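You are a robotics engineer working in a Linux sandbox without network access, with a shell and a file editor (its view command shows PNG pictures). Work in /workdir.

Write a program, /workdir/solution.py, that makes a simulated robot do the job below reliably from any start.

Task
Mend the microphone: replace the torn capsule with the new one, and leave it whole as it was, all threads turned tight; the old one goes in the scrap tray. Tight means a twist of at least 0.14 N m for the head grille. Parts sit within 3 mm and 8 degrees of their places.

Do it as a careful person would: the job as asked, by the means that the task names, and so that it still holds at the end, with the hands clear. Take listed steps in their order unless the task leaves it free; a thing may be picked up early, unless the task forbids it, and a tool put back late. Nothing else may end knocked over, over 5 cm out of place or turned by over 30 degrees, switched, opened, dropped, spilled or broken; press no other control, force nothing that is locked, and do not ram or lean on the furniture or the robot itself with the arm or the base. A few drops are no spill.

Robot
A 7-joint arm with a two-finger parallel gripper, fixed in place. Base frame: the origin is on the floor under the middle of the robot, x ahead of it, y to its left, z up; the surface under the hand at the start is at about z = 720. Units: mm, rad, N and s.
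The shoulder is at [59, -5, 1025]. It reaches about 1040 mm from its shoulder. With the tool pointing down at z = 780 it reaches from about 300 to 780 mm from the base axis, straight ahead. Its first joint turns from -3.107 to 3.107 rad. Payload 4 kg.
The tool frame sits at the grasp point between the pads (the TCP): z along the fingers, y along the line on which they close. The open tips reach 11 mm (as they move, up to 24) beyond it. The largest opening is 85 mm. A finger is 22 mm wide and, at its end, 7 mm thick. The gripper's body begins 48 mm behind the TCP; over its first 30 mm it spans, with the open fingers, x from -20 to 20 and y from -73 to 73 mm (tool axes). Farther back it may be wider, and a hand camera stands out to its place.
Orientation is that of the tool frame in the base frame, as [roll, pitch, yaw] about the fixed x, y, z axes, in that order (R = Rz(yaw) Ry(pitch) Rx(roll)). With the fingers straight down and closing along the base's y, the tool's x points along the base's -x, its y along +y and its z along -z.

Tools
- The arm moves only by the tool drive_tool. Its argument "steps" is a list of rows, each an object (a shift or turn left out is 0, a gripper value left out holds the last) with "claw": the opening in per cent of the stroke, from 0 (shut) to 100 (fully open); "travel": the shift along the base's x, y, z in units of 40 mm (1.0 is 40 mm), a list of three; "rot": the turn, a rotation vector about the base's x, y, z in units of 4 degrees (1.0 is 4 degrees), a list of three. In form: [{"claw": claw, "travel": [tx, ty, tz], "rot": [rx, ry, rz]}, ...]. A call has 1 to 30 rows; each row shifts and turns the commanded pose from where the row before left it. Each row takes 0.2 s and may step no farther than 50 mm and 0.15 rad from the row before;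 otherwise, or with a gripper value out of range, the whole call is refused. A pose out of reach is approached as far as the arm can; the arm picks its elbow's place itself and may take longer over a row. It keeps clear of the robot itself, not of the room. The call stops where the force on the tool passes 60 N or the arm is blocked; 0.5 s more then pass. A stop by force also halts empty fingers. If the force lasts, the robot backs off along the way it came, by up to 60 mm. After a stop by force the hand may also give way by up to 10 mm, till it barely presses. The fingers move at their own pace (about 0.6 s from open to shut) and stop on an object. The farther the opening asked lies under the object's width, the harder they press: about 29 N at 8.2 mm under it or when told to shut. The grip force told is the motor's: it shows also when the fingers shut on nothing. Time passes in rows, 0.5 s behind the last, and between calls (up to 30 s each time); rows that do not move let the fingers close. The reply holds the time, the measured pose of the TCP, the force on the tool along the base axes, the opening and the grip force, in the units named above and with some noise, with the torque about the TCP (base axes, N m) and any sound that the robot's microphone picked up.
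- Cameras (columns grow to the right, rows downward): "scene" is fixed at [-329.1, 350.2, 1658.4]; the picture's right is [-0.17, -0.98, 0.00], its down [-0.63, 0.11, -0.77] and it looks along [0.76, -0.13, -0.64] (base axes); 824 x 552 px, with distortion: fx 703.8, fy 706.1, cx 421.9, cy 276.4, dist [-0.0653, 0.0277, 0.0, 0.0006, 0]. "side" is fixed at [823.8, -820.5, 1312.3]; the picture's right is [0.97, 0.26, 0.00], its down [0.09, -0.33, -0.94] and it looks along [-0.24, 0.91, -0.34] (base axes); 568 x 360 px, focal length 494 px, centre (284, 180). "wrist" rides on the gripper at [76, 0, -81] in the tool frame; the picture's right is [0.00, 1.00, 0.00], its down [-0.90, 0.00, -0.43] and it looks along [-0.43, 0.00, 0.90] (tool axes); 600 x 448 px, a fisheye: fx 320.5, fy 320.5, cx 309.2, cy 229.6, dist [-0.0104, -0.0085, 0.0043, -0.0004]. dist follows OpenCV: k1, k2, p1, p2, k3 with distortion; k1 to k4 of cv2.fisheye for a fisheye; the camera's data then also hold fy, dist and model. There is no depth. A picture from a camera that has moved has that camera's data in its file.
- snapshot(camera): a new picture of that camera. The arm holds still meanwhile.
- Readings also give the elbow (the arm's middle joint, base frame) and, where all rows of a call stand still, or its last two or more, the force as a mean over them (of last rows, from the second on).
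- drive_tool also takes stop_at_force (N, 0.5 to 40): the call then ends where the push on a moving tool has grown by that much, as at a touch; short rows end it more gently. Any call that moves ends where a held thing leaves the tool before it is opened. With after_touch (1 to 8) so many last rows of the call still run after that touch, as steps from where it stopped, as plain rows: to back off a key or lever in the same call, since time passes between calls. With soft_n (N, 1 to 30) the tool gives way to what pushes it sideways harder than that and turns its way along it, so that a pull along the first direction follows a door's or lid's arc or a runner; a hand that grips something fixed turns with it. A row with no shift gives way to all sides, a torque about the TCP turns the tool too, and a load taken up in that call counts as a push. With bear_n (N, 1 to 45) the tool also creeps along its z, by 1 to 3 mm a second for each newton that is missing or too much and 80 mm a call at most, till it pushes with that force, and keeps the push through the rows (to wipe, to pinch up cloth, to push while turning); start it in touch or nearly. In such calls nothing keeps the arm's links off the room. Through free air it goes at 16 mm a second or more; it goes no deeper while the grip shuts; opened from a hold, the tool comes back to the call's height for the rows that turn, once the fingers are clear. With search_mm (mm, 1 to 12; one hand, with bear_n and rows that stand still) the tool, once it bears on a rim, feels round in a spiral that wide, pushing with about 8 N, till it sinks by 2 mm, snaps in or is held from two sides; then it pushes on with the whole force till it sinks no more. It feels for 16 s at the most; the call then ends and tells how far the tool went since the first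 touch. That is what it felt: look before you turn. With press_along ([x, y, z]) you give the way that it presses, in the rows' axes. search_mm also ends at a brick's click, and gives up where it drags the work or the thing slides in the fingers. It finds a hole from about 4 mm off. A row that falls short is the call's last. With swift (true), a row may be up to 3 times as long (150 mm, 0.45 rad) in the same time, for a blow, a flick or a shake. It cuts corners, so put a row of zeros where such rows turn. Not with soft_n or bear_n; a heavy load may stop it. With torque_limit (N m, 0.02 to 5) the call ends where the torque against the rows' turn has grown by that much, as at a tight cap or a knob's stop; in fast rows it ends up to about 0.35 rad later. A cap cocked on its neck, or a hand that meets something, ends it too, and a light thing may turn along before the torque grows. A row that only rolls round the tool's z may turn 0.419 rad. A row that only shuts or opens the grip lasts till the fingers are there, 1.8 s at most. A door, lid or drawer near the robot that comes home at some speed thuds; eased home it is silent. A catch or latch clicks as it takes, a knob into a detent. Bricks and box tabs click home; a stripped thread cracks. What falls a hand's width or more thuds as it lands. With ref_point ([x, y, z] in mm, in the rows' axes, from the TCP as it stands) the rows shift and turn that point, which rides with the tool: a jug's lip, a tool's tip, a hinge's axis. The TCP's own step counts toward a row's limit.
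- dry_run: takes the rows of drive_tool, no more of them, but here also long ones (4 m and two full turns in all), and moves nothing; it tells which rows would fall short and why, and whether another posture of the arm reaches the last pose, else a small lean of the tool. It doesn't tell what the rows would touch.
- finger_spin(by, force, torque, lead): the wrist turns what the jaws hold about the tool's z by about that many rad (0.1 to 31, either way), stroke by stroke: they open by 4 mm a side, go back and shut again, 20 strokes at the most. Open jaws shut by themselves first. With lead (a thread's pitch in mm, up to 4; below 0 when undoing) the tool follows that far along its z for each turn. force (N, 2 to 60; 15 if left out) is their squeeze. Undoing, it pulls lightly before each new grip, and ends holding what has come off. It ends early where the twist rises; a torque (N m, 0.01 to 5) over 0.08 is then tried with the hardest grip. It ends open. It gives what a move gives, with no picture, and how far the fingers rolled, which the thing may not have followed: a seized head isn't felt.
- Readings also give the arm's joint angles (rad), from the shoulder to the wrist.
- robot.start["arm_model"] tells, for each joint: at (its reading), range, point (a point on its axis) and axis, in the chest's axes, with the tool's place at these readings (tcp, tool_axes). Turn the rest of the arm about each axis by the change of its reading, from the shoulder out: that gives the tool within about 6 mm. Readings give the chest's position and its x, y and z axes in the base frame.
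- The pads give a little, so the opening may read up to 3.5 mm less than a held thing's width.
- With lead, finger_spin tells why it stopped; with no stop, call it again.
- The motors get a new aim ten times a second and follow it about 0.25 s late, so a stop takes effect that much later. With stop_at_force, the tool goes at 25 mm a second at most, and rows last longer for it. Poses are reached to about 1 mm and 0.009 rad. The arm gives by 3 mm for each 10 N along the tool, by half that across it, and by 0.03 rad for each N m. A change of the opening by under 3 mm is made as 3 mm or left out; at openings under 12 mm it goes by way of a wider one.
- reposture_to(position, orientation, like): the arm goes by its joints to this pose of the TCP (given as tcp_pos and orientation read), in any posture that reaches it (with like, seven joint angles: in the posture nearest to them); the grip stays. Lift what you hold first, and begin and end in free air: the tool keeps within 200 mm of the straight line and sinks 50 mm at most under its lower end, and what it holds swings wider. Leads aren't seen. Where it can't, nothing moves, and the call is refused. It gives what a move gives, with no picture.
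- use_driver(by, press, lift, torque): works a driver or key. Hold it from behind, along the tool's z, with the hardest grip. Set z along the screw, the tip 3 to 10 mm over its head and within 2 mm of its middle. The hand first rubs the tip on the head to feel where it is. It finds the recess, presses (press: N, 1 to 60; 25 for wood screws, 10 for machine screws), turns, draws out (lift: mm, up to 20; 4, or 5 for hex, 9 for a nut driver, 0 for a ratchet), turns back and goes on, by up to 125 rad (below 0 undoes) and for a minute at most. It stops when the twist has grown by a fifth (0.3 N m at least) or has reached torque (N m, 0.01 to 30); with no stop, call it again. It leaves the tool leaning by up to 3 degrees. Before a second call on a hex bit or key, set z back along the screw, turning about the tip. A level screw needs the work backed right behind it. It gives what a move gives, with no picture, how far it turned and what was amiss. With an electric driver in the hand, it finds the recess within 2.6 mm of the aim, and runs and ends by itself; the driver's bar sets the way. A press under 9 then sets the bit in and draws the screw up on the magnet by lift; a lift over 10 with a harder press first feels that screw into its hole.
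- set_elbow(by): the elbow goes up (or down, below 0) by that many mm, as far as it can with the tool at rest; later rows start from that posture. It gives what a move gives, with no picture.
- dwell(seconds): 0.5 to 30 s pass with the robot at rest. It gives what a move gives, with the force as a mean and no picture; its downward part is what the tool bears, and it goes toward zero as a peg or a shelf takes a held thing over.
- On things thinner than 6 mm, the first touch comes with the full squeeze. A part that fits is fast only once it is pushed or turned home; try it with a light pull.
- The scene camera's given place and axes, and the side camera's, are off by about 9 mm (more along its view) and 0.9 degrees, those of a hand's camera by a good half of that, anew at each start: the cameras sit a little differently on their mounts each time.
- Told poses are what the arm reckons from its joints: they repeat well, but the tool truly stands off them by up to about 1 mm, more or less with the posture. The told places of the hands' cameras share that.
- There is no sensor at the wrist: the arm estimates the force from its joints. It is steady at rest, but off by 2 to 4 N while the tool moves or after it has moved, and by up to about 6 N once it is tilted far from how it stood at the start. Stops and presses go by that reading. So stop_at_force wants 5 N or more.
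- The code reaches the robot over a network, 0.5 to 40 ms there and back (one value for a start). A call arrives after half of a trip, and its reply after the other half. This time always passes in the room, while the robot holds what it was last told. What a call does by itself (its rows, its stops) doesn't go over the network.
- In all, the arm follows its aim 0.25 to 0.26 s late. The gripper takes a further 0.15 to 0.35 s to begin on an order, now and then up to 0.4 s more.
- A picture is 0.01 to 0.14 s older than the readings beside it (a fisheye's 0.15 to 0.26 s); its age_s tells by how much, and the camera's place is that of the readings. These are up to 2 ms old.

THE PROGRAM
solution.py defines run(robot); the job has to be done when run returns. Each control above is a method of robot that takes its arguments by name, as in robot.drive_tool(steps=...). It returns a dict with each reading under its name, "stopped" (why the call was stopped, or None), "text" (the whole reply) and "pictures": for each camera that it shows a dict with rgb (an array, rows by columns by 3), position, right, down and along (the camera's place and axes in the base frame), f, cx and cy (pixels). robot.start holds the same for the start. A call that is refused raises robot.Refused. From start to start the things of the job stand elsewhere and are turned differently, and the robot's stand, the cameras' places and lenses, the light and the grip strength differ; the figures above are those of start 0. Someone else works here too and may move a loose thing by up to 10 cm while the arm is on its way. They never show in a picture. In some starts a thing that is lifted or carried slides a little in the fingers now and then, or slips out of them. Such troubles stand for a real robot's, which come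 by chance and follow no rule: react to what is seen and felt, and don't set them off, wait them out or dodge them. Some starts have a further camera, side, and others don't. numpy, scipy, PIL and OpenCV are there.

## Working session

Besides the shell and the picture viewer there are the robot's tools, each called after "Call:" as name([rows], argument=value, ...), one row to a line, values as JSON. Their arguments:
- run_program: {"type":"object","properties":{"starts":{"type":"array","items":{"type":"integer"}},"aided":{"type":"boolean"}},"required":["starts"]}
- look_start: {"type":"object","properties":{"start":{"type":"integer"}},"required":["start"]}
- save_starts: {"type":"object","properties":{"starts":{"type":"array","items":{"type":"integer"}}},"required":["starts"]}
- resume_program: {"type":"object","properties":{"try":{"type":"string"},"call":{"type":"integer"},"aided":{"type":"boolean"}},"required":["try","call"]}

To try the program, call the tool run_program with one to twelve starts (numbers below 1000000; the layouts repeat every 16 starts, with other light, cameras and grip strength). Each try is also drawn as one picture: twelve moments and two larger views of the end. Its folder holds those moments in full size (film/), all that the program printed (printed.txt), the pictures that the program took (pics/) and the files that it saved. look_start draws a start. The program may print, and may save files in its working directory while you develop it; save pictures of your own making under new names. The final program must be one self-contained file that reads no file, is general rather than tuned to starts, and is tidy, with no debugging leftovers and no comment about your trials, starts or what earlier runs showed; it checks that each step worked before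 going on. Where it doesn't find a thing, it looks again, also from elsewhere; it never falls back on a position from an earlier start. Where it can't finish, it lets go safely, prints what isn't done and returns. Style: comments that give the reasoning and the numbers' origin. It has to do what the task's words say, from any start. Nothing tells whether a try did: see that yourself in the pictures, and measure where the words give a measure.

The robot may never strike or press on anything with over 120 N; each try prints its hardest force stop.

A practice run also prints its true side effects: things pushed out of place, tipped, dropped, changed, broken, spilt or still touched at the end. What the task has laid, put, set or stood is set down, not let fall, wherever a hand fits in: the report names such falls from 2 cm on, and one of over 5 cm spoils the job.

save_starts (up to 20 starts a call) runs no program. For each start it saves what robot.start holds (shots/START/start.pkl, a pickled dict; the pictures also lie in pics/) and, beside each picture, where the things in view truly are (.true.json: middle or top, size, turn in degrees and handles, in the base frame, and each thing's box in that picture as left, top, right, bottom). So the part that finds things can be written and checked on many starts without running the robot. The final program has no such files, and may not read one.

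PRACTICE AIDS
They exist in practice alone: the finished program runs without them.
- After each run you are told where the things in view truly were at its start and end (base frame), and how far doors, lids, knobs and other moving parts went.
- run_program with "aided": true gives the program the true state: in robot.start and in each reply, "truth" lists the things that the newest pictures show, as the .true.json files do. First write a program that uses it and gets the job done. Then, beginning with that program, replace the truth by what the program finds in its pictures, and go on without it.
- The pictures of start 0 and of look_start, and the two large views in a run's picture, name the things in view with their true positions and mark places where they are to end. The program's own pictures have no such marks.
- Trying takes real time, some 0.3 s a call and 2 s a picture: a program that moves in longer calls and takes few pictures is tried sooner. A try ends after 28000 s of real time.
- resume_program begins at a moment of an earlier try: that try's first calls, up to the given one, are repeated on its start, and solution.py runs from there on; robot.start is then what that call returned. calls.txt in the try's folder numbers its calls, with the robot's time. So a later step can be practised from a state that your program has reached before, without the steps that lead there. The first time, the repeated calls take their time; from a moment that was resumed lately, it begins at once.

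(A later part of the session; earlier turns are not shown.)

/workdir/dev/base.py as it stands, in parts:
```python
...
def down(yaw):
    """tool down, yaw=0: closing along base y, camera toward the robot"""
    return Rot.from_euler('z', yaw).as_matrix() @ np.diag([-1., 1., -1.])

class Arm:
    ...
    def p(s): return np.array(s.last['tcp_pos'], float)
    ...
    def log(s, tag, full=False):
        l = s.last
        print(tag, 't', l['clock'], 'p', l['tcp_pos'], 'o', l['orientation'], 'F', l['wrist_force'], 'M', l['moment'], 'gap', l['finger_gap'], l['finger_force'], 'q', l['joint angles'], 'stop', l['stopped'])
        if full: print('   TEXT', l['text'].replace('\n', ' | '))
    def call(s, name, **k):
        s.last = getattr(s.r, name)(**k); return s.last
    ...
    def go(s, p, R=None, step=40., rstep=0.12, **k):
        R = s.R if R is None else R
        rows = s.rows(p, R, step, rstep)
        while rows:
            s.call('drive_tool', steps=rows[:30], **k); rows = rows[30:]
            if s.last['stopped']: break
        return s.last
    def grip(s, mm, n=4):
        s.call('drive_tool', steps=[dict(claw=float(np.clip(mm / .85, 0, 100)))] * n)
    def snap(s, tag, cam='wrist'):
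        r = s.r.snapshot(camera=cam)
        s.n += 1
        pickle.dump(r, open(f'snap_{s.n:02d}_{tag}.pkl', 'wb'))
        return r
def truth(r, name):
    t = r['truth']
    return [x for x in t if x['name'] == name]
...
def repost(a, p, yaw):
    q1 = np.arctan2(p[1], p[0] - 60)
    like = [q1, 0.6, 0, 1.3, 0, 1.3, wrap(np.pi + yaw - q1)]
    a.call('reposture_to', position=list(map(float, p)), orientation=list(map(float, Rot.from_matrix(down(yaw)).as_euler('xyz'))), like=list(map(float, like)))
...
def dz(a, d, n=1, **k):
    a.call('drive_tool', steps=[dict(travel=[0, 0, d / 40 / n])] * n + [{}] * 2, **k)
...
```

Call:
resume_program(try="010_start0", call=264, aided=true)

```text
start 0: the program ran to its end; ended at 590 s after 92 calls; force stops 0; side effects: mic grille on the floor; picture: runs/011_start0/film.png
truly, at the start (base frame, mm): capsule middle [653.0, 73.0, 761.0], turned -45.0 degrees; head grille middle [568.0, 200.0, 875.0], turned -45.0 degrees; scrap tray top [469.0, 363.0, 736.0], turned -45.0 degrees; announcer microphone middle [568.0, 200.0, 795.0], turned -45.0 degrees; blue work board middle [547.0, 179.0, 733.0], turned -45.0 degrees
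truly, at the end (base frame, mm): capsule middle [569.0, 201.0, 873.0], turned -42.0 degrees; pop screen middle [569.0, 201.0, 877.0], turned -56.0 degrees; head grille middle [730.0, 79.0, 27.0], turned 46.0 degrees; torn capsule middle [470.0, 362.0, 759.0], turned 45.0 degrees; scrap tray top [469.0, 363.0, 736.0], turned -45.0 degrees; announcer microphone middle [569.0, 201.0, 795.0], turned -42.0 degrees; blue work board middle [547.0, 179.0, 733.0], turned -45.0 degrees; scrap tray middle [469.0, 363.0, 743.0], turned -45.0 degrees; microphone leaflet middle [721.0, 433.0, 853.0], turned -38.0 degrees
.1, 200.4, 920.2] o [-3.136, 0.003, 1.384] F [1.2, -0.6, -0.6] M [0.24, 0.13, 0.15] gap 44.8 0.0 q [0.192, 0.695, -0.333, 1.309, 0.229, 1.182, 0.843] stop None
cw t 570.4 p [568.6, 200.2, 920.4] o [3.141, 0.003, 0.88] F [0.6, -0.4, -1.1] M [0.11, -0.1, 0.06] gap 44.8 0.1 q [0.26, 0.677, -0.208, 1.314, 0.143, 1.166, 0.401] stop None
cw t 572.1 p [568.8, 200.7, 920.5] o [-3.14, 0.002, 0.382] F [0.0, 0.5, -0.7] M [0.02, -0.16, 0.0] gap 44.8 0.1 q [0.325, 0.668, -0.086, 1.314, 0.056, 1.162, -0.031] stop None
cw t 573.9 p [568.1, 200.9, 920.3] o [-3.138, 0.002, -0.117] F [0.0, -1.6, 0.0] M [0.35, -0.27, 0.16] gap 44.8 0.1 q [0.393, 0.661, 0.038, 1.323, -0.03, 1.157, -0.468] stop None
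cw t 575.6 p [568.3, 200.8, 920.3] o [-3.136, 0.002, -0.616] F [-0.8, -0.5, -0.7] M [0.02, -0.4, 0.15] gap 44.8 0.1 q [0.461, 0.661, 0.161, 1.33, -0.113, 1.157, -0.904] stop None
cw t 577.3 p [568.1, 200.6, 920.2] o [-3.14, -0.002, -1.12] F [-0.6, -0.3, 0.2] M [0.07, -0.4, 0.15] gap 44.8 0.1 q [0.536, 0.667, 0.288, 1.335, -0.192, 1.166, -1.351] stop None
cw t 579.0 p [568.4, 200.2, 920.2] o [-3.138, -0.002, -1.622] F [-0.1, 0.1, -0.4] M [0.14, -0.11, 0.14] gap 44.8 0.0 q [0.604, 0.677, 0.414, 1.34, -0.274, 1.176, -1.789] stop None
      {'name': 'capsule', 'centre': [569.0, 201.0, 873.0], 'size': [32.0, 12.0, 46.0], 'yaw': -42.0, 'tilt': 0, 'foot_top_z': [851.0, 896.0]}
      {'name': 'pop screen', 'centre': [569.0, 201.0, 877.0], 'size': [42.0, 42.0, 53.0], 'yaw': -56.0, 'tilt': 0, 'foot_top_z': [850.0, 903.0]}
      {'name': 'head grille', 'centre': [730.0, 79.0, 27.0], 'size': [55.0, 55.0, 73.0], 'yaw': 46.0, 'tilt': 90, 'foot_top_z': [-9.0, 63.0]}
      {'name': 'torn capsule', 'centre': [470.0, 362.0, 759.0], 'size': [32.0, 12.0, 46.0], 'yaw': 45.0, 'tilt': 0, 'foot_top_z': [736.0, 781.0]}
      {'name': 'announcer microphone', 'centre': [569.0, 201.0, 795.0], 'size': [140.0, 140.0, 126.0], 'yaw': -42.0, 'tilt': 0, 'foot_top_z': [732.0, 858.0]}
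open t 581.8 p [568.4, 200.2, 920.2] o [-3.137, -0.002, -1.622] F [-0.2, 0.2, -0.4] M [0.14, -0.11, 0.14] gap 66.1 0.0 q [0.604, 0.677, 0.414, 1.34, -0.274, 1.176, -1.789] stop None
back t 588.4 p [568.3, 200.5, 920.5] o [-3.141, 0.002, 2.384] F [0.1, -1.3, -0.8] M [0.38, -0.12, 0.01] gap 66.1 0.0 q [0.079, 0.733, -0.559, 1.309, 0.391, 1.206, 1.724] stop None
grip t 590.1 p [568.3, 200.5, 920.5] o [-3.141, 0.002, 2.384] F [0.1, -1.2, -0.8] M [0.37, -0.14, 0.02] gap 44.8 0.0 q [0.079, 0.733, -0.559, 1.309, 0.391, 1.206, 1.724] stop None
```

```bash
cd /workdir; d=$(ls -d runs/*/ | tail -1); cat $d/printed.txt | grep -v -e "'torn" -e "'caps" -e synth | sed 's/ q \[.*\] stop/ /; s/.size.*\], .yaw/yaw/' | cut -c1-190; tail -1 $d/calls.txt
```

```text
s t 409.2 p [570.0, 201.7, 929.2] o [3.134, 0.007, 2.36] F [-1.5, -1.8, 13.3] M [0.09, -0.06, 0.25] gap 52.5 16.1  None
cw t 410.9 p [570.5, 201.4, 928.3] o [3.129, 0.002, 1.864] F [0.2, -2.2, 11.8] M [0.2, -0.22, 0.12] gap 52.5 16.1  None
cw t 412.6 p [570.0, 201.3, 928.0] o [3.136, -0.004, 1.366] F [-0.5, 0.4, 12.0] M [-0.06, -0.29, 0.21] gap 52.5 16.7  None
cw t 414.4 p [569.9, 200.5, 928.0] o [3.14, -0.005, 0.86] F [-0.7, -1.6, 11.3] M [0.09, -0.28, 0.12] gap 52.5 16.8  None
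cw t 416.1 p [569.5, 201.0, 927.9] o [-3.136, -0.005, 0.365] F [-0.4, -0.3, 10.9] M [0.1, -0.19, 0.12] gap 52.5 16.6  None
cw t 417.8 p [569.0, 201.4, 927.7] o [-3.138, -0.005, -0.136] F [-1.0, -1.2, 10.2] M [0.15, -0.11, -0.02] gap 52.5 15.9  None
cw t 419.9 p [569.0, 201.6, 927.6] o [-3.136, 0.002, -0.639] F [-0.5, -0.3, 11.0] M [0.01, -0.18, 0.12] gap 52.5 16.3  None
cw t 421.6 p [569.3, 201.3, 927.5] o [-3.133, 0.004, -1.131] F [-0.4, -0.6, 10.6] M [0.13, -0.02, 0.01] gap 52.5 16.5  None
cw t 423.7 p [569.5, 201.5, 927.5] o [-3.135, 0.007, -1.632] F [0.8, 0.3, 8.7] M [0.19, -0.11, 0.2] gap 52.5 16.4  None
      {'name': 'pop screen', 'centre': [569.0, 201.0, 877.0], yaw': -56.0, 'tilt': 0, 'foot_top_z': [850.0, 903.0]}
      {'name': 'head grille', 'centre': [569.0, 173.0, 929.0], yaw': -4.0, 'tilt': 90, 'foot_top_z': [896.0, 963.0]}
      {'name': 'announcer microphone', 'centre': [569.0, 201.0, 795.0], yaw': -42.0, 'tilt': 0, 'foot_top_z': [732.0, 858.0]}
open t 427.0 p [569.5, 201.5, 927.5] o [-3.135, 0.007, -1.63] F [0.3, -0.6, -1.3] M [0.1, -0.08, 0.18] gap 66.1 0.0  None
back t 433.5 p [568.2, 200.8, 920.5] o [3.141, 0.002, 2.361] F [0.1, 0.3, -0.2] M [0.03, -0.09, 0.04] gap 66.1 0.0  None
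grip t 435.2 p [568.2, 200.8, 920.5] o [3.141, 0.002, 2.361] F [0.0, 0.5, -0.1] M [0.02, -0.12, 0.05] gap 44.8 0.1  None
cw t 437.3 p [568.3, 200.5, 920.5] o [-3.14, 0.0, 1.861] F [-0.9, -1.0, -0.5] M [0.14, -0.19, 0.15] gap 44.8 0.1  None
cw t 439.0 p [568.6, 199.8, 920.4] o [-3.136, 0.0, 1.361] F [-0.1, -0.2, -1.1] M [0.11, -0.23, -0.04] gap 44.8 0.1  None
cw t 441.1 p [568.6, 199.8, 920.6] o [-3.138, 0.0, 0.864] F [0.8, -0.5, 0.5] M [0.19, 0.01, 0.16] gap 44.8 0.0  None
cw t 442.8 p [568.5, 200.1, 920.2] o [-3.136, 0.0, 0.365] F [-0.9, -0.6, -0.8] M [0.09, -0.27, -0.03] gap 44.8 0.0  None
cw t 444.9 p [568.3, 200.1, 920.1] o [3.14, 0.002, -0.138] F [0.6, -0.7, -1.1] M [0.21, 0.0, -0.01] gap 44.8 0.2  None
cw t 446.6 p [568.6, 200.0, 920.5] o [-3.14, 0.004, -0.635] F [0.1, -0.1, 0.6] M [-0.06, -0.18, 0.05] gap 44.8 0.0  None
cw t 448.4 p [568.3, 200.3, 919.7] o [-3.139, 0.002, -1.133] F [1.4, -0.7, -1.1] M [0.05, 0.03, 0.16] gap 44.8 0.0  None
cw t 450.1 p [568.1, 201.0, 920.1] o [3.142, 0.005, -1.635] F [-0.5, 0.1, 0.1] M [-0.1, -0.17, 0.14] gap 44.8 0.0  None
      {'name': 'pop screen', 'centre': [569.0, 201.0, 877.0], yaw': -56.0, 'tilt': 0, 'foot_top_z': [850.0, 903.0]}
      {'name': 'head grille', 'centre': [730.0, 79.0, 27.0], yaw': 46.0, 'tilt': 90, 'foot_top_z': [-9.0, 63.0]}
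      {'name': 'announcer microphone', 'centre': [569.0, 201.0, 795.0], yaw': -42.0, 'tilt': 0, 'foot_top_z': [732.0, 858.0]}
open t 453.1 p [568.2, 200.9, 920.2] o [3.142, 0.005, -1.635] F [-0.5, 0.1, -0.1] M [-0.09, -0.18, 0.12] gap 66.1 0.0  None
back t 459.6 p [568.7, 200.0, 920.6] o [-3.14, 0.004, 2.367] F [-0.6, -0.8, -1.1] M [0.26, -0.22, 0.08] gap 66.1 0.1  None
grip t 461.3 p [568.7, 200.0, 920.6] o [-3.14, 0.004, 2.367] F [-0.7, -0.8, -1.0] M [0.26, -0.26, 0.08] gap 44.8 0.1  None
cw t 463.0 p [568.9, 200.3, 919.9] o [-3.138, 0.002, 1.866] F [-0.2, 0.3, 1.0] M [0.12, -0.33, -0.04] gap 44.8 0.1  None
cw t 465.1 p [568.0, 200.1, 920.7] o [-3.14, 0.002, 1.367] F [0.2, -0.8, -0.3] M [0.09, -0.17, -0.09] gap 44.8 0.1  None
cw t 467.3 p [568.8, 200.3, 919.7] o [-3.138, 0.003, 0.869] F [0.0, -0.5, -0.5] M [0.08, -0.15, 0.19] gap 44.8 0.0  None
cw t 469.0 p [568.4, 200.6, 920.3] o [-3.14, 0.0, 0.366] F [0.6, 0.6, -0.2] M [0.18, -0.17, 0.04] gap 44.8 0.1  None
cw t 470.7 p [568.3, 200.2, 920.4] o [-3.138, 0.002, -0.134] F [0.5, 0.0, -0.7] M [0.05, -0.06, 0.04] gap 44.8 0.1  None
cw t 472.4 p [568.5, 200.6, 920.2] o [-3.136, 0.0, -0.628] F [-0.3, -0.5, 0.4] M [0.16, -0.16, 0.08] gap 44.8 0.1  None
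cw t 474.1 p [568.4, 200.4, 920.1] o [-3.14, 0.005, -1.133] F [-0.6, 0.7, -0.4] M [0.0, -0.27, 0.04] gap 44.8 0.1  None
cw t 475.8 p [568.3, 200.5, 920.2] o [-3.14, 0.0, -1.63] F [-0.5, -1.9, -0.9] M [0.41, -0.2, -0.07] gap 44.8 0.1  None
      {'name': 'pop screen', 'centre': [569.0, 201.0, 877.0], yaw': -56.0, 'tilt': 0, 'foot_top_z': [850.0, 903.0]}
      {'name': 'head grille', 'centre': [730.0, 79.0, 27.0], yaw': 46.0, 'tilt': 90, 'foot_top_z': [-9.0, 63.0]}
      {'name': 'announcer microphone', 'centre': [569.0, 201.0, 795.0], yaw': -42.0, 'tilt': 0, 'foot_top_z': [732.0, 858.0]}
open t 478.6 p [568.3, 200.5, 920.3] o [-3.14, 0.0, -1.63] F [-0.4, -1.9, -0.8] M [0.4, -0.2, -0.06] gap 66.1 0.1  None
back t 485.1 p [568.1, 200.6, 920.2] o [-3.14, 0.005, 2.372] F [0.6, -0.2, 0.5] M [0.17, -0.09, 0.21] gap 66.1 0.1  None
grip t 486.9 p [568.1, 200.5, 920.2] o [-3.14, 0.005, 2.37] F [0.5, -0.4, 0.5] M [0.2, -0.1, 0.2] gap 44.8 0.0  None
cw t 488.6 p [568.5, 200.5, 920.0] o [-3.136, 0.003, 1.871] F [-0.3, 0.7, -1.2] M [0.14, -0.2, -0.04] gap 44.8 0.1  None
cw t 490.3 p [568.6, 200.1, 919.9] o [-3.14, 0.005, 1.37] F [-0.1, -0.2, -0.8] M [0.11, -0.19, -0.02] gap 44.8 0.1  None
cw t 492.4 p [568.3, 200.3, 920.1] o [-3.138, 0.005, 0.876] F [-0.2, -0.2, -0.8] M [0.02, -0.09, 0.04] gap 44.8 0.0  None
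cw t 494.1 p [568.6, 200.5, 919.9] o [-3.138, 0.0, 0.372] F [-0.3, -0.6, -0.5] M [0.12, -0.24, 0.08] gap 44.8 0.1  None
cw t 495.8 p [568.7, 200.4, 920.2] o [3.138, 0.002, -0.133] F [-0.2, -1.8, -0.5] M [0.16, -0.34, 0.09] gap 44.8 0.1  None
cw t 497.5 p [568.9, 200.4, 920.3] o [3.14, 0.0, -0.628] F [0.1, 0.2, -1.4] M [0.11, -0.22, 0.11] gap 44.8 0.0  None
cw t 499.2 p [568.3, 200.2, 919.9] o [3.142, 0.0, -1.129] F [-0.5, -0.5, -0.2] M [0.24, -0.28, 0.03] gap 44.8 0.0  None
cw t 500.9 p [568.3, 200.6, 920.1] o [-3.14, 0.0, -1.63] F [0.8, -0.5, -0.5] M [0.16, -0.14, -0.06] gap 44.8 0.0  None
      {'name': 'pop screen', 'centre': [569.0, 201.0, 877.0], yaw': -56.0, 'tilt': 0, 'foot_top_z': [850.0, 903.0]}
      {'name': 'head grille', 'centre': [730.0, 79.0, 27.0], yaw': 46.0, 'tilt': 90, 'foot_top_z': [-9.0, 63.0]}
      {'name': 'announcer microphone', 'centre': [569.0, 201.0, 795.0], yaw': -42.0, 'tilt': 0, 'foot_top_z': [732.0, 858.0]}
open t 503.8 p [568.4, 200.6, 920.2] o [-3.14, 0.0, -1.63] F [0.8, -0.4, -0.6] M [0.16, -0.12, -0.06] gap 66.1 0.0  None
back t 510.3 p [567.8, 200.1, 920.1] o [3.14, 0.005, 2.375] F [-0.2, -0.1, -0.3] M [0.1, -0.16, 0.03] gap 66.1 0.2  None
grip t 512.2 p [567.8, 200.1, 920.2] o [3.14, 0.005, 2.375] F [-0.1, -0.1, -0.3] M [0.12, -0.14, 0.02] gap 44.8 0.0  None
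cw t 513.9 p [568.6, 200.2, 920.5] o [-3.141, 0.004, 1.871] F [0.0, -0.4, -1.0] M [0.07, -0.23, -0.08] gap 44.8 0.0  None
cw t 515.6 p [568.4, 200.9, 920.3] o [-3.14, 0.004, 1.375] F [-0.2, -0.2, -0.8] M [0.21, -0.26, -0.05] gap 44.8 0.1  None
cw t 517.7 p [568.6, 200.4, 920.1] o [-3.136, 0.003, 0.878] F [0.3, -0.5, -0.2] M [0.2, -0.12, 0.06] gap 44.8 0.0  None
cw t 519.5 p [568.3, 200.5, 919.9] o [-3.138, 0.002, 0.377] F [-0.6, 0.0, -0.4] M [0.02, -0.27, -0.1] gap 44.8 0.2  None
cw t 521.2 p [568.6, 200.1, 919.9] o [-3.136, 0.004, -0.122] F [-0.2, -0.5, -0.2] M [0.01, -0.03, -0.05] gap 44.8 0.1  None
cw t 522.9 p [568.8, 200.9, 919.8] o [-3.14, 0.002, -0.63] F [0.2, -0.9, -0.2] M [0.21, -0.07, 0.05] gap 44.8 0.1  None
cw t 524.6 p [568.5, 200.1, 920.3] o [-3.138, 0.001, -1.122] F [-0.9, -0.9, -0.9] M [0.18, -0.2, -0.09] gap 44.8 0.1  None
cw t 526.7 p [568.4, 200.6, 920.5] o [-3.137, 0.004, -1.623] F [0.3, -0.7, -1.2] M [0.12, -0.1, 0.07] gap 44.8 0.0  None
      {'name': 'pop screen', 'centre': [569.0, 201.0, 877.0], yaw': -56.0, 'tilt': 0, 'foot_top_z': [850.0, 903.0]}
      {'name': 'head grille', 'centre': [730.0, 79.0, 27.0], yaw': 46.0, 'tilt': 90, 'foot_top_z': [-9.0, 63.0]}
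      {'name': 'announcer microphone', 'centre': [569.0, 201.0, 795.0], yaw': -42.0, 'tilt': 0, 'foot_top_z': [732.0, 858.0]}
open t 529.5 p [568.4, 200.6, 920.6] o [-3.137, 0.004, -1.623] F [0.2, -0.7, -1.1] M [0.1, -0.11, 0.05] gap 66.1 0.2  None
back t 536.0 p [568.6, 200.2, 920.5] o [3.14, 0.002, 2.374] F [-0.1, 0.4, -1.2] M [0.03, -0.18, 0.05] gap 66.1 0.1  None
grip t 537.8 p [568.6, 200.2, 920.6] o [3.14, 0.002, 2.374] F [-0.1, 0.4, -1.1] M [0.05, -0.2, 0.04] gap 44.8 0.1  None
cw t 539.5 p [568.7, 200.4, 920.6] o [-3.14, 0.0, 1.878] F [0.1, -0.6, -1.7] M [0.05, -0.12, 0.16] gap 44.8 0.0  None
cw t 541.2 p [568.4, 200.5, 920.0] o [-3.138, 0.0, 1.379] F [-0.8, -0.1, -1.3] M [0.09, -0.19, 0.17] gap 44.8 0.0  None
cw t 542.9 p [568.4, 200.5, 920.6] o [-3.136, 0.0, 0.878] F [0.5, -0.2, -0.6] M [0.09, -0.14, 0.13] gap 44.8 0.0  None
cw t 544.6 p [568.4, 200.3, 920.6] o [-3.138, 0.004, 0.382] F [0.1, -0.2, -0.2] M [0.16, -0.19, 0.03] gap 44.8 0.0  None
cw t 547.1 p [568.3, 200.7, 920.3] o [-3.136, 0.005, -0.122] F [-0.1, -0.4, -1.6] M [0.02, -0.32, 0.21] gap 44.8 0.1  None
cw t 548.8 p [568.6, 200.3, 920.3] o [-3.14, 0.003, -0.619] F [-0.6, -0.3, -2.3] M [0.05, -0.24, 0.2] gap 44.8 0.0  None
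cw t 550.5 p [568.2, 200.5, 920.1] o [-3.138, 0.004, -1.122] F [0.0, -0.5, -0.7] M [0.08, -0.08, -0.08] gap 44.8 0.0  None
cw t 553.0 p [568.8, 200.6, 920.2] o [3.14, 0.005, -1.62] F [-0.5, 0.3, 0.0] M [0.09, -0.39, 0.11] gap 44.8 0.1  None
      {'name': 'pop screen', 'centre': [569.0, 201.0, 877.0], yaw': -56.0, 'tilt': 0, 'foot_top_z': [850.0, 903.0]}
      {'name': 'head grille', 'centre': [730.0, 79.0, 27.0], yaw': 46.0, 'tilt': 90, 'foot_top_z': [-9.0, 63.0]}
      {'name': 'announcer microphone', 'centre': [569.0, 201.0, 795.0], yaw': -42.0, 'tilt': 0, 'foot_top_z': [732.0, 858.0]}
open t 555.9 p [568.8, 200.6, 920.2] o [3.14, 0.005, -1.62] F [-0.6, 0.4, 0.1] M [0.07, -0.4, 0.1] gap 66.1 0.0  None
back t 562.4 p [568.3, 200.4, 920.0] o [-3.141, 0.004, 2.381] F [-0.7, -0.7, -0.2] M [0.11, -0.19, 0.02] gap 66.1 0.0  None
grip t 564.1 p [568.3, 200.4, 920.0] o [-3.141, 0.004, 2.381] F [-0.6, -0.8, -0.2] M [0.11, -0.17, 0.02] gap 44.8 0.1  None
cw t 566.2 p [568.5, 200.8, 920.4] o [-3.14, 0.003, 1.883] F [-0.6, 0.0, -1.5] M [0.14, -0.12, -0.03] gap 44.8 0.0  None
cw t 568.7 p [568.1, 200.4, 920.2] o [-3.136, 0.003, 1.384] F [1.2, -0.6, -0.6] M [0.24, 0.13, 0.15] gap 44.8 0.0  None
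cw t 570.4 p [568.6, 200.2, 920.4] o [3.141, 0.003, 0.88] F [0.6, -0.4, -1.1] M [0.11, -0.1, 0.06] gap 44.8 0.1  None
cw t 572.1 p [568.8, 200.7, 920.5] o [-3.14, 0.002, 0.382] F [0.0, 0.5, -0.7] M [0.02, -0.16, 0.0] gap 44.8 0.1  None
cw t 573.9 p [568.1, 200.9, 920.3] o [-3.138, 0.002, -0.117] F [0.0, -1.6, 0.0] M [0.35, -0.27, 0.16] gap 44.8 0.1  None
cw t 575.6 p [568.3, 200.8, 920.3] o [-3.136, 0.002, -0.616] F [-0.8, -0.5, -0.7] M [0.02, -0.4, 0.15] gap 44.8 0.1  None
cw t 577.3 p [568.1, 200.6, 920.2] o [-3.14, -0.002, -1.12] F [-0.6, -0.3, 0.2] M [0.07, -0.4, 0.15] gap 44.8 0.1  None
cw t 579.0 p [568.4, 200.2, 920.2] o [-3.138, -0.002, -1.622] F [-0.1, 0.1, -0.4] M [0.14, -0.11, 0.14] gap 44.8 0.0  None
      {'name': 'pop screen', 'centre': [569.0, 201.0, 877.0], yaw': -56.0, 'tilt': 0, 'foot_top_z': [850.0, 903.0]}
      {'name': 'head grille', 'centre': [730.0, 79.0, 27.0], yaw': 46.0, 'tilt': 90, 'foot_top_z': [-9.0, 63.0]}
      {'name': 'announcer microphone', 'centre': [569.0, 201.0, 795.0], yaw': -42.0, 'tilt': 0, 'foot_top_z': [732.0, 858.0]}
open t 581.8 p [568.4, 200.2, 920.2] o [-3.137, -0.002, -1.622] F [-0.2, 0.2, -0.4] M [0.14, -0.11, 0.14] gap 66.1 0.0  None
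back t 588.4 p [568.3, 200.5, 920.5] o [-3.141, 0.002, 2.384] F [0.1, -1.3, -0.8] M [0.38, -0.12, 0.01] gap 66.1 0.0  None
grip t 590.1 p [568.3, 200.5, 920.5] o [-3.141, 0.002, 2.384] F [0.1, -1.2, -0.8] M [0.37, -0.14, 0.02] gap 44.8 0.0  None
356 590.1 s drive_tool
```

View /workdir/runs/011_start0/film.png

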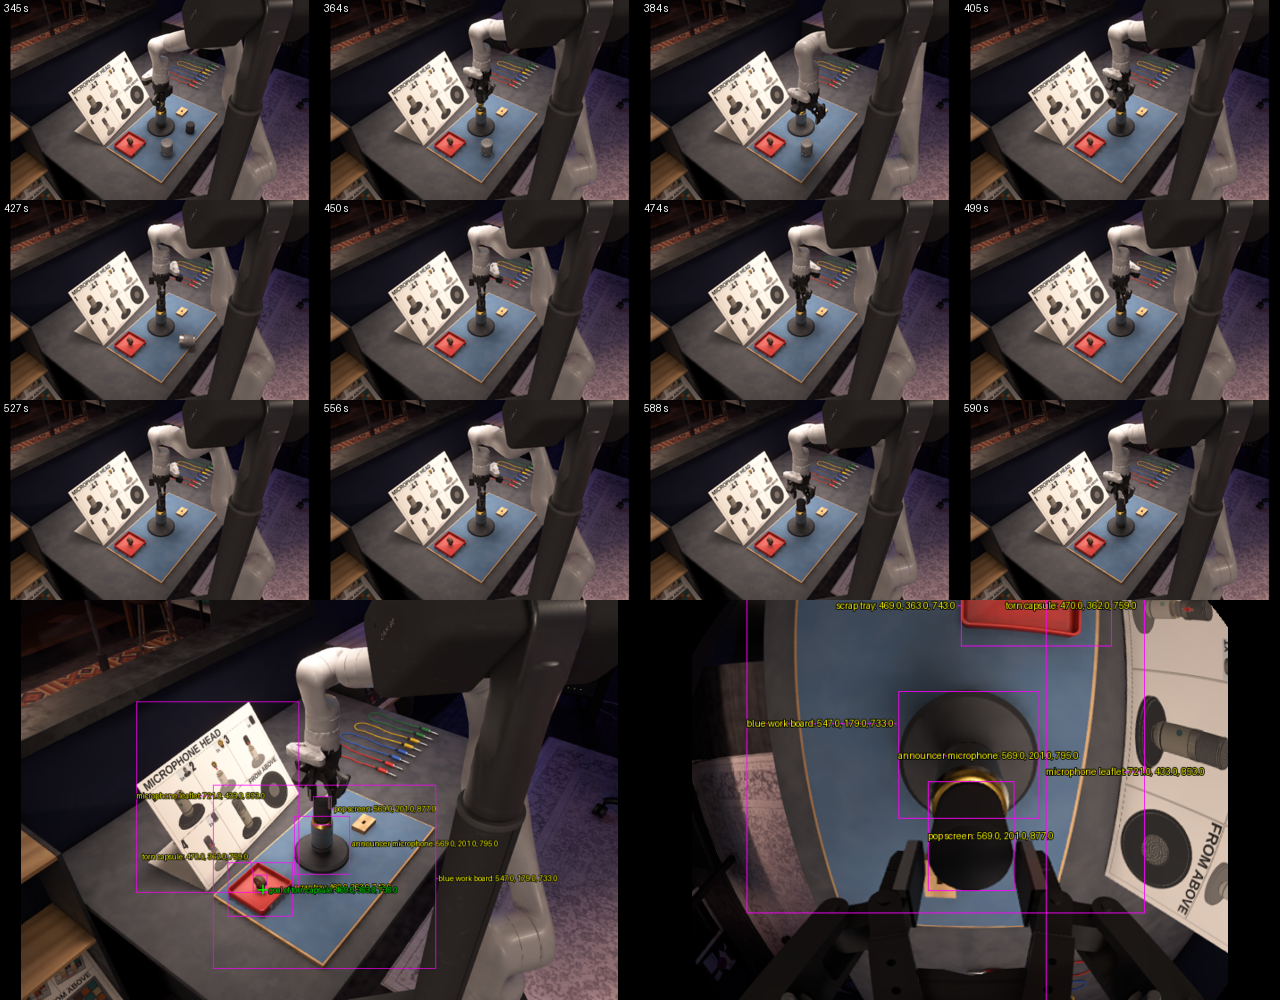

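```bash
cd /workdir; diff <(head -264 runs/010_start0/calls.txt) <(head -264 runs/011_start0/calls.txt) | head -20; ls runs/011_start0/pics | head
```

```text
252,264c252,264
< 252 396.8 s drive_tool
< 253 397.9 s drive_tool
< 254 399.0 s drive_tool
< 255 400.1 s drive_tool
< 256 401.2 s drive_tool
< 257 402.4 s drive_tool
< 258 403.5 s drive_tool
< 259 404.6 s drive_tool
< 260 405.7 s drive_tool
< 261 406.8 s drive_tool
< 262 407.9 s drive_tool
< 263 409.0 s drive_tool
< 264 409.0 s snapshot
---
> 252 396.0 s drive_tool
> 253 397.1 s drive_tool
> 254 398.2 s drive_tool
> 255 399.3 s drive_tool
> 256 400.4 s drive_tool
297_wrist.json
297_wrist.png
307_wrist.json
307_wrist.png
322_wrist.json
322_wrist.png
336_wrist.json
336_wrist.png
350_wrist.json
350_wrist.png
```

```bash
cd /workdir; cat > dev/e1.py <<'EOF'
def run(robot):
    a = Arm(robot)
    yaw = np.radians(-90)
    repost(a, [500, 150, 1000], yaw); a.log('r')
    rng = np.random.default_rng(0)
    def step(d, w=(0,0,0), pad=2, n=1):
        p0, R0 = a.p, a.R
        a.call('drive_tool', steps=[dict(travel=[x / 40 / n for x in d], rot=[np.degrees(x) / 4 / n for x in w])] * n + [{}] * pad)
        return (a.p - p0), Rot.from_matrix(a.R @ R0.T).as_rotvec()
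    np.set_printoptions(precision=2, suppress=True)
    for mag in (0.3, 0.6, 1.0, 2.0, 5, 20):
        e = []
        for i in range(8):
            d = rng.normal(size=3); d *= mag / np.linalg.norm(d)
            got, w = step(d)
            e.append(np.r_[got - d, w * 1000])
        print(mag, 'rms', np.sqrt(np.mean(np.square(e), 0)))
    for mag in (0.003, 0.008, 0.03):
        e = []
        for i in range(8):
            d = rng.normal(size=3); d *= mag / np.linalg.norm(d)
            got, w = step((0, 0, 0), d)
            e.append(np.r_[got, (w - d) * 1000])
        print('rot', mag, 'rms', np.sqrt(np.mean(np.square(e), 0)))
    for n in (1, 5, 20):
        e = []
        for i in range(6):
            d = np.array([0, 0, 20. * (-1) ** i])
            got, w = step(d, n=n)
            e.append(np.r_[got - d, w * 1000])
        print('20mm in', n, 'rms', np.sqrt(np.mean(np.square(e), 0)))
    for pad in (0, 1, 2, 4):
        step((20, 0, 0), pad=pad); p = a.p
        step((0, 0, 0)); print('pad', pad, a.p - p)
    for k in range(4):
        T = np.array([500, 150, 1000]) + rng.normal(size=3) * 30
        for i in range(5):
            a.go(T, down(yaw)); print('   ', a.p - T, Rot.from_matrix(a.R @ down(yaw).T).as_rotvec() * 1000)
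        print()
    print(robot.dry_run(steps=[dict(travel=[10, 0, 0])]))
    print(robot.dry_run(steps=[dict(travel=[1, 0, 0])]))
EOF
cat dev/base.py dev/e1.py > solution.py
```

```text
(no output)
```

Call:
run_program(starts=[0], aided=true)

```text
start 0: the program ran to its end; ended at 159 s after 121 calls; force stops 0; side effects: none; picture: runs/012_start0/film.png
truly, at the start (base frame, mm): capsule middle [653.0, 73.0, 761.0], turned -45.0 degrees; head grille middle [568.0, 200.0, 875.0], turned -45.0 degrees; scrap tray top [469.0, 363.0, 736.0], turned -45.0 degrees; announcer microphone middle [568.0, 200.0, 795.0], turned -45.0 degrees; blue work board middle [547.0, 179.0, 733.0], turned -45.0 degrees
truly, at the end (base frame, mm): capsule middle [653.0, 73.0, 761.0], turned -45.0 degrees; head grille middle [568.0, 200.0, 875.0], turned -45.0 degrees; scrap tray top [469.0, 363.0, 736.0], turned -45.0 degrees; announcer microphone middle [568.0, 200.0, 795.0], turned -45.0 degrees; blue work board middle [547.0, 179.0, 733.0], turned -45.0 degrees; scrap tray middle [469.0, 363.0, 743.0], turned -45.0 degrees; microphone leaflet middle [721.0, 433.0, 853.0], turned -38.0 degrees
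59  0.2 ]
    [-0.01  0.23  0.07] [-7.    3.59  0.19]
    [-0.11  0.33  0.37] [2.   1.59 0.21]

{'stopped': None, 'text': 'would fall short: row 1 (row 1: joint 4 at its end (1 is at the shoulder); short by 224.0 mm and 0.0 rad; no clear posture reaches the last pose from here)', 'would fall short': 'row 1 (row 1: joint 4 at its end (1 is at the shoulder); short by 224.0 mm and 0.0 rad; no clear posture reaches the last pose from here)', 'truth': [{'name': 'capsule', 'centre': [653.0, 73.0, 761.0], 'size': [32.0, 12.0, 46.0], 'yaw': -45.0, 'tilt': 0, 'foot_top_z': [738.0, 784.0]}, {'name': 'head grille', 'centre': [568.0, 200.0, 875.0], 'size': [55.0, 55.0, 73.0], 'yaw': -45.0, 'tilt': 0, 'foot_top_z': [838.0, 911.0]}, {'name': 'scrap tray', 'top': [469.0, 363.0, 736.0], 'size': [100.0, 100.0], 'yaw': -45.0}, {'name': 'announcer microphone', 'centre': [568.0, 200.0, 795.0], 'size': [140.0, 140.0, 126.0], 'yaw': -45.0, 'tilt': 0, 'foot_top_z': [732.0, 858.0]}, {'name': 'blue work board', 'centre': [547.0, 179.0, 733.0], 'size': [520.0, 320.0, 26.0], 'yaw': -45.0, 'tilt': 0, 'foot_top_z': [720.0, 746.0]}, {'name': 'scrap tray', 'centre': [469.0, 363.0, 743.0], 'size': [110.0, 110.0, 22.0], 'yaw': -45.0, 'tilt': 0, 'foot_top_z': [732.0, 754.0]}, {'name': 'microphone leaflet', 'centre': [721.0, 433.0, 853.0], 'size': [420.0, 193.0, 265.0], 'yaw': -38.0, 'tilt': 0, 'foot_top_z': [720.0, 985.0]}], 'pictures': {}}
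{'stopped': None, 'text': 'every row is in reach', 'every row is in reach': '', 'truth': [{'name': 'capsule', 'centre': [653.0, 73.0, 761.0], 'size': [32.0, 12.0, 46.0], 'yaw': -45.0, 'tilt': 0, 'foot_top_z': [738.0, 784.0]}, {'name': 'head grille', 'centre': [568.0, 200.0, 875.0], 'size': [55.0, 55.0, 73.0], 'yaw': -45.0, 'tilt': 0, 'foot_top_z': [838.0, 911.0]}, {'name': 'scrap tray', 'top': [469.0, 363.0, 736.0], 'size': [100.0, 100.0], 'yaw': -45.0}, {'name': 'announcer microphone', 'centre': [568.0, 200.0, 795.0], 'size': [140.0, 140.0, 126.0], 'yaw': -45.0, 'tilt': 0, 'foot_top_z': [732.0, 858.0]}, {'name': 'blue work board', 'centre': [547.0, 179.0, 733.0], 'size': [520.0, 320.0, 26.0], 'yaw': -45.0, 'tilt': 0, 'foot_top_z': [720.0, 746.0]}, {'name': 'scrap tray', 'centre': [469.0, 363.0, 743.0], 'size': [110.0, 110.0, 22.0], 'yaw': -45.0, 'tilt': 0, 'foot_top_z': [732.0, 754.0]}, {'name': 'microphone leaflet', 'centre': [721.0, 433.0, 853.0], 'size': [420.0, 193.0, 265.0], 'yaw': -38.0, 'tilt': 0, 'foot_top_z': [720.0, 985.0]}], 'pictures': {}}
```

```bash
cd /workdir; head -42 runs/012_start0/printed.txt | cut -c1-120
```

```text
r t 4.8 p [500.5, 150.0, 999.6] o [-3.14, 0.0, 1.569] F [-1.1, 0.7, 0.1] M [0.03, -0.34, 0.08] gap 85.0 0.0 q [0.262, 0.
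0.3 rms [0.22 0.25 0.28 0.   0.   0.71]
0.6 rms [0.65 0.23 0.42 0.   0.   0.  ]
1.0 rms [0.59 0.44 0.55 0.   0.   0.  ]
2.0 rms [0.48 0.48 0.66 0.   0.   0.  ]
5 rms [0.45 0.58 0.23 0.   0.   0.  ]
20 rms [0.26 0.43 0.53 1.22 0.   0.  ]
rot 0.003 rms [0.   0.   0.04 1.32 0.72 3.26]
rot 0.008 rms [0.06 0.12 0.06 4.19 4.75 3.61]
rot 0.03 rms [0.19 0.2  0.36 3.58 3.83 2.96]
20mm in 1 rms [0.24 0.49 0.26 0.01 0.82 0.05]
20mm in 5 rms [0.07 0.25 0.42 0.01 1.   0.06]
20mm in 20 rms [0.36 0.39 0.41 0.   0.58 0.03]
pad 0 [ 0.  -0.3 -0.1]
pad 1 [-0.3  0.1  0.3]
pad 2 [-0.1  0.   0.2]
pad 4 [0. 0. 0.]
    [-0.08  0.24  0.33] [ 4.   -0.58  4.2 ]
    [ 1.12  0.04 -0.67] [2.   1.6  4.21]
    [0.02 0.34 0.63] [ 2.01  1.59 -6.79]
    [-0.48 -0.16 -0.57] [-7.   -3.59  0.22]
    [-0.38  0.24  0.23] [2.   1.59 0.21]

    [ 0.62 -0.58  1.2 ] [2.   0.59 0.2 ]
    [-0.38  0.42 -0.9 ] [2.   1.59 0.21]
    [ 0.52 -0.58 -0.  ] [2.   0.59 0.2 ]
    [-0.08  0.22  0.1 ] [-7.    1.59  0.2 ]
    [-0.58  0.12 -0.8 ] [ 0.   -6.59  0.2 ]

    [ 0.26 -0.54  0.5 ] [2.   0.59 0.2 ]
    [-0.04  0.86  0.2 ] [ 2.    1.59 -1.79]
    [ 0.06 -0.44 -0.6 ] [-6.    3.59  0.19]
    [-0.04  0.26  0.5 ] [ 0.   -7.59  0.2 ]
    [0.16 0.16 0.5 ] [2.   1.59 0.21]

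    [-0.01 -0.67 -1.03] [ 2.    4.59 -1.79]
    [-0.11  0.63  0.87] [1.   1.59 0.2 ]
    [-0.11 -0.47 -0.43] [ 2.   -6.59  0.2 ]
    [-0.01  0.23  0.07] [-7.    3.59  0.19]
    [-0.11  0.33  0.37] [2.   1.59 0.21]

{'stopped': None, 'text': 'would fall short: row 1 (row 1: joint 4 at its end (1 is at the shoulder); short by 224.0 mm 
```

```bash
cd /workdir; cat > dev/e1.py <<'EOF'
def run(robot):
    a = Arm(robot)
    yaw = np.radians(-90)
    repost(a, [500, 150, 1000], yaw)
    def step(d, w=(0,0,0), pad=2, n=1):
        a.call('drive_tool', steps=[dict(travel=[x / 40 / n for x in d], rot=[np.degrees(x) / 4 / n for x in w])] * n + [{}] * pad)
    np.set_printoptions(precision=2, suppress=True, linewidth=200)
    for ax in range(3):
        out = []
        for s in [1] * 14 + [-1] * 8:
            step(np.eye(3)[ax] * 0.2 * s); out.append(a.p - [500, 150, 1000])
        print(np.array(out).T)
    for ax in (0, 2):
        out = []
        for s in [1] * 12 + [-1] * 6:
            step((0, 0, 0), np.eye(3)[ax] * 0.002 * s); out.append(Rot.from_matrix(a.R @ down(yaw).T).as_rotvec() * 1000)
        print(np.array(out).T.round(0))
EOF
cat dev/base.py dev/e1.py > solution.py
```

```text
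(no output)
```

Call:
run_program(starts=[0], aided=true)

```text
start 0: the program ran to its end; ended at 118 s after 103 calls; force stops 0; side effects: none; picture: runs/013_start0/film.png
truly, at the start (base frame, mm): capsule middle [653.0, 73.0, 761.0], turned -45.0 degrees; head grille middle [568.0, 200.0, 875.0], turned -45.0 degrees; scrap tray top [469.0, 363.0, 736.0], turned -45.0 degrees; announcer microphone middle [568.0, 200.0, 795.0], turned -45.0 degrees; blue work board middle [547.0, 179.0, 733.0], turned -45.0 degrees
truly, at the end (base frame, mm): capsule middle [653.0, 73.0, 761.0], turned -45.0 degrees; head grille middle [568.0, 200.0, 875.0], turned -45.0 degrees; scrap tray top [469.0, 363.0, 736.0], turned -45.0 degrees; announcer microphone middle [568.0, 200.0, 795.0], turned -45.0 degrees; blue work board middle [547.0, 179.0, 733.0], turned -45.0 degrees; scrap tray middle [469.0, 363.0, 743.0], turned -45.0 degrees; microphone leaflet middle [721.0, 433.0, 853.0], turned -38.0 degrees
[[ 0.1  0.1  0.1  1.   1.   1.   1.   1.   2.1  2.1  2.1  2.1  2.1  3.4  3.4  2.1  2.1  2.1  2.1  2.1  1.7  1.7]
 [-0.3 -0.3 -0.3 -0.5 -0.5 -0.5 -0.5 -0.5  0.3  0.3  0.3  0.3  0.3  0.4  0.4  0.3  0.3  0.3  0.3  0.3  0.1  0.1]
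 [ 0.1  0.2  0.2  0.   0.1  0.1  0.1  0.1  0.   0.1  0.1  0.1  0.1 -0.1  0.   0.2  0.1  0.1  0.1  0.1 -0.1 -0.1]]
[[ 1.7  1.7  1.7  1.7  1.7  1.7  1.7  1.7  0.9  0.9  0.9  0.9  0.9  1.   1.   0.8  0.8  0.8  0.8  0.8  0.7  0.7]
 [ 0.1  0.1  0.1  1.   0.9  1.   0.9  0.9  2.2  2.2  2.2  2.2  2.2  3.3  3.3  2.3  2.3  2.3  2.3  2.3  1.3  1.3]
 [-0.1 -0.1 -0.1 -0.2 -0.2 -0.2 -0.2 -0.2  0.  -0.1 -0.1 -0.1 -0.1 -0.1 -0.1 -0.1 -0.2 -0.1 -0.1 -0.1  0.   0. ]]
[[0.7 0.7 1.  1.  1.  1.  1.  1.  0.8 0.8 0.8 0.8 0.8 0.7 0.7 0.7 0.9 0.9 0.9 0.9 0.9 0.8]
 [1.3 1.3 1.2 1.2 1.2 1.2 1.2 1.2 1.1 1.1 1.1 1.1 1.1 1.4 1.4 1.4 1.1 1.1 1.1 1.1 1.1 1.1]
 [0.  0.  0.9 0.9 0.9 0.9 0.9 0.9 1.9 1.8 1.8 1.8 1.8 3.2 3.1 3.1 2.  2.1 2.1 2.1 2.1 0.9]]
[[-0. -0.  9.  9.  9.  9.  9. 17. 17. 17. 17. 25. 25. 17. 17. 17. 17. 17.]
 [ 2.  2.  1.  1.  1.  1.  1. -2. -2. -2. -2. -4. -4. -2. -2. -2. -2. -2.]
 [ 0.  0.  0.  0.  0.  0.  0.  0.  0.  0.  0.  0.  0.  0.  0.  0.  0.  0.]]
[[17. 17. 10. 10. 10. 11. 11. 11. 11. 11. 10. 10. 10. 10. 11. 12. 11. 11.]
 [-2. -2. -3. -3. -3. -2. -2. -2. -2. -2. -1. -1. -1. -1. -2. -2. -2. -2.]
 [ 0.  0.  5.  5.  5. 14. 14. 14. 14. 14. 22. 22. 22. 22. 14. 14. 14. 14.]]
```

```bash
cd /workdir; cat >> dev/base.py <<'EOF'
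def roll(a, ang, dzz=0., n=1, pad=2, **k):
    a.call('drive_tool', steps=[dict(travel=[0, 0, dzz / 40 / n], rot=[0, 0, np.degrees(ang) / 4 / n])] * n + [{}] * pad, **k)
def short(a, tag):
    l = a.last
    extra = [k + ':' + str(l[k]) for k in l if k not in ('stopped', 'text', 'clock', 'tcp_pos', 'orientation', 'wrist_force', 'moment', 'finger_gap', 'finger_force', 'joint angles', 'elbow', "joints allow a turn about the tool's z of", 'chest position', 'chest axes', 'truth', 'pictures', 'mean force')]
    print(tag, l['tcp_pos'], 'yaw %.3f' % l['orientation'][2], 'F', l['wrist_force'], 'Mz', l['moment'][2], 'g', l['finger_gap'], 'q7', l['joint angles'][6], (l['stopped'] or '')[:50], extra or '')
def gm(a):
    t = {x['name']: x for x in a.snap('u')['truth']}
    print('    ', [(n, t[n]['centre'], t[n]['yaw'], t[n]['tilt']) for n in ('head grille', 'announcer microphone', 'pop screen') if n in t])
EOF
cat > dev/e1.py <<'EOF'
def run(robot):
    a = Arm(robot)
    g = np.array(truth(robot.start, 'head grille')[0]['centre'])
    yaw = np.radians(-135) - 2.3
    repost(a, [g[0], g[1], 1000], yaw)
    a.go([g[0], g[1], 940], down(yaw))
    a.go([g[0], g[1], 888], down(yaw), step=15); short(a, 'down')
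    for s in range(7):
        a.grip(60); a.grip(45); short(a, 'grip')
        if s == 0:
            for i in range(6):
                roll(a, 0.03); short(a, ' s')
        for i in range(4):
            roll(a, 1.0, 1.5 / 6.283, 7, torque_limit=0.5); short(a, ' ccw')
        z0 = a.p[2]
        dz(a, 3); short(a, ' pull')
        if a.p[2] - z0 > 2:
            gm(a); break
        dz(a, -3)
        gm(a)
        a.grip(66)
        roll(a, -4, 0, 12)
EOF
cat dev/base.py dev/e1.py > solution.py
```

```text
(no output)
```

Call:
run_program(starts=[0], aided=true)

```text
start 0: the program ran to its end; ended at 166 s after 83 calls; force stops 0; side effects: mic grille is still touched; picture: runs/014_start0/film.png
truly, at the start (base frame, mm): capsule middle [653.0, 73.0, 761.0], turned -45.0 degrees; head grille middle [568.0, 200.0, 875.0], turned -45.0 degrees; scrap tray top [469.0, 363.0, 736.0], turned -45.0 degrees; announcer microphone middle [568.0, 200.0, 795.0], turned -45.0 degrees; blue work board middle [547.0, 179.0, 733.0], turned -45.0 degrees
truly, at the end (base frame, mm): capsule middle [653.0, 73.0, 761.0], turned -45.0 degrees; head grille middle [568.0, 200.0, 882.0], turned 130.0 degrees; scrap tray top [469.0, 363.0, 736.0], turned -45.0 degrees; announcer microphone middle [568.0, 200.0, 795.0], turned -45.0 degrees; blue work board middle [547.0, 179.0, 733.0], turned -45.0 degrees; scrap tray middle [469.0, 363.0, 743.0], turned -45.0 degrees; microphone leaflet middle [721.0, 433.0, 853.0], turned -38.0 degrees; red synthesiser plug middle [887.0, -51.0, 727.0], turned -45.0 degrees
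8.0, 200.0, 795.0], -45.0, 0)]
grip [567.6, 199.9, 887.8] yaw -1.329 F [-2.1, -1.0, 0.1] Mz 0.08 g 53.5 q7 -0.993  
 ccw [567.7, 199.9, 888.0] yaw -0.323 F [-1.3, 0.1, -1.3] Mz 0.34 g 53.5 q7 -0.065  
 ccw [567.6, 200.0, 888.6] yaw 0.672 F [-1.3, -0.7, -1.0] Mz 0.08 g 53.5 q7 0.827  
 ccw [567.5, 200.2, 888.8] yaw 1.677 F [-1.1, -1.1, 0.5] Mz 0.03 g 53.5 q7 1.705  
 ccw [567.4, 200.2, 889.1] yaw 2.679 F [-2.3, -0.3, 2.3] Mz 0.01 g 53.5 q7 2.573  
 pull [567.4, 200.2, 889.1] yaw 2.677 F [-0.9, -0.1, -5.6] Mz 0.04 g 53.5 q7 2.569  
     [('head grille', [568.0, 200.0, 879.0], 163.0, 0), ('announcer microphone', [568.0, 200.0, 795.0], -45.0, 0)]
grip [567.5, 199.9, 888.6] yaw -1.321 F [-1.9, -1.7, 0.2] Mz 0.08 g 54.2 q7 -0.934  
 ccw [567.7, 199.9, 888.9] yaw -0.321 F [0.0, -0.8, 1.8] Mz 0.07 g 54.2 q7 0.012  
 ccw [567.7, 200.1, 889.1] yaw 0.677 F [0.2, -1.6, 2.9] Mz -0.03 g 54.2 q7 0.93  
 ccw [567.7, 200.0, 889.2] yaw 1.683 F [-0.4, -0.5, 2.3] Mz -0.02 g 54.2 q7 1.827  
 ccw [567.6, 199.9, 889.2] yaw 2.684 F [-0.7, -0.5, 2.3] Mz 0.05 g 54.2 q7 2.712  
 pull [567.3, 199.9, 890.9] yaw 2.679 F [0.2, -0.2, -1.9] Mz -0.04 g 54.2 q7 2.707  
     [('head grille', [568.0, 200.0, 879.0], 32.0, 0), ('announcer microphone', [568.0, 200.0, 795.0], -45.0, 0)]
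grip [567.4, 199.3, 888.5] yaw -1.321 F [-1.5, -0.2, -1.2] Mz -0.03 g 53.2 q7 -0.925  
 ccw [567.5, 199.4, 888.6] yaw -0.323 F [0.3, 0.2, -1.5] Mz 0.15 g 53.2 q7 0.019  
 ccw [567.6, 199.6, 888.5] yaw 0.681 F [0.5, -0.7, -0.7] Mz 0.02 g 53.2 q7 0.951  
 ccw [567.4, 199.7, 888.5] yaw 1.677 F [0.3, 0.8, -1.5] Mz 0.26 g 53.2 q7 1.843  
 ccw [567.2, 199.8, 888.7] yaw 2.679 F [-0.5, 0.3, -0.2] Mz 0.13 g 53.2 q7 2.731  
 pull [567.5, 199.9, 890.3] yaw 2.679 F [-0.2, 0.0, -1.9] Mz 0.03 g 53.2 q7 2.728  
     [('head grille', [568.0, 200.0, 879.0], -99.0, 0), ('announcer microphone', [568.0, 200.0, 795.0], -45.0, 0)]
grip [567.5, 199.7, 887.8] yaw -1.318 F [0.3, -0.4, -0.7] Mz 0.13 g 53.9 q7 -0.915  
 ccw [567.7, 199.4, 887.9] yaw -0.321 F [-0.6, 0.0, -0.4] Mz 0.11 g 53.9 q7 0.037  
 ccw [567.6, 199.5, 887.9] yaw 0.681 F [-0.5, -0.6, -1.2] Mz 0.02 g 53.9 q7 0.962  
 ccw [567.8, 199.7, 887.9] yaw 1.677 F [-0.6, 0.1, -1.0] Mz 0.11 g 53.9 q7 1.871  
 ccw [567.9, 199.4, 888.0] yaw 2.684 F [0.4, 0.7, -1.1] Mz 0.04 g 53.9 q7 2.752  
 pull [567.9, 199.5, 890.8] yaw 2.684 F [0.4, 0.1, -2.3] Mz 0.02 g 53.9 q7 2.749  
     [('head grille', [568.0, 200.0, 882.0], 130.0, 0), ('announcer microphone', [568.0, 200.0, 795.0], -45.0, 0)]
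```

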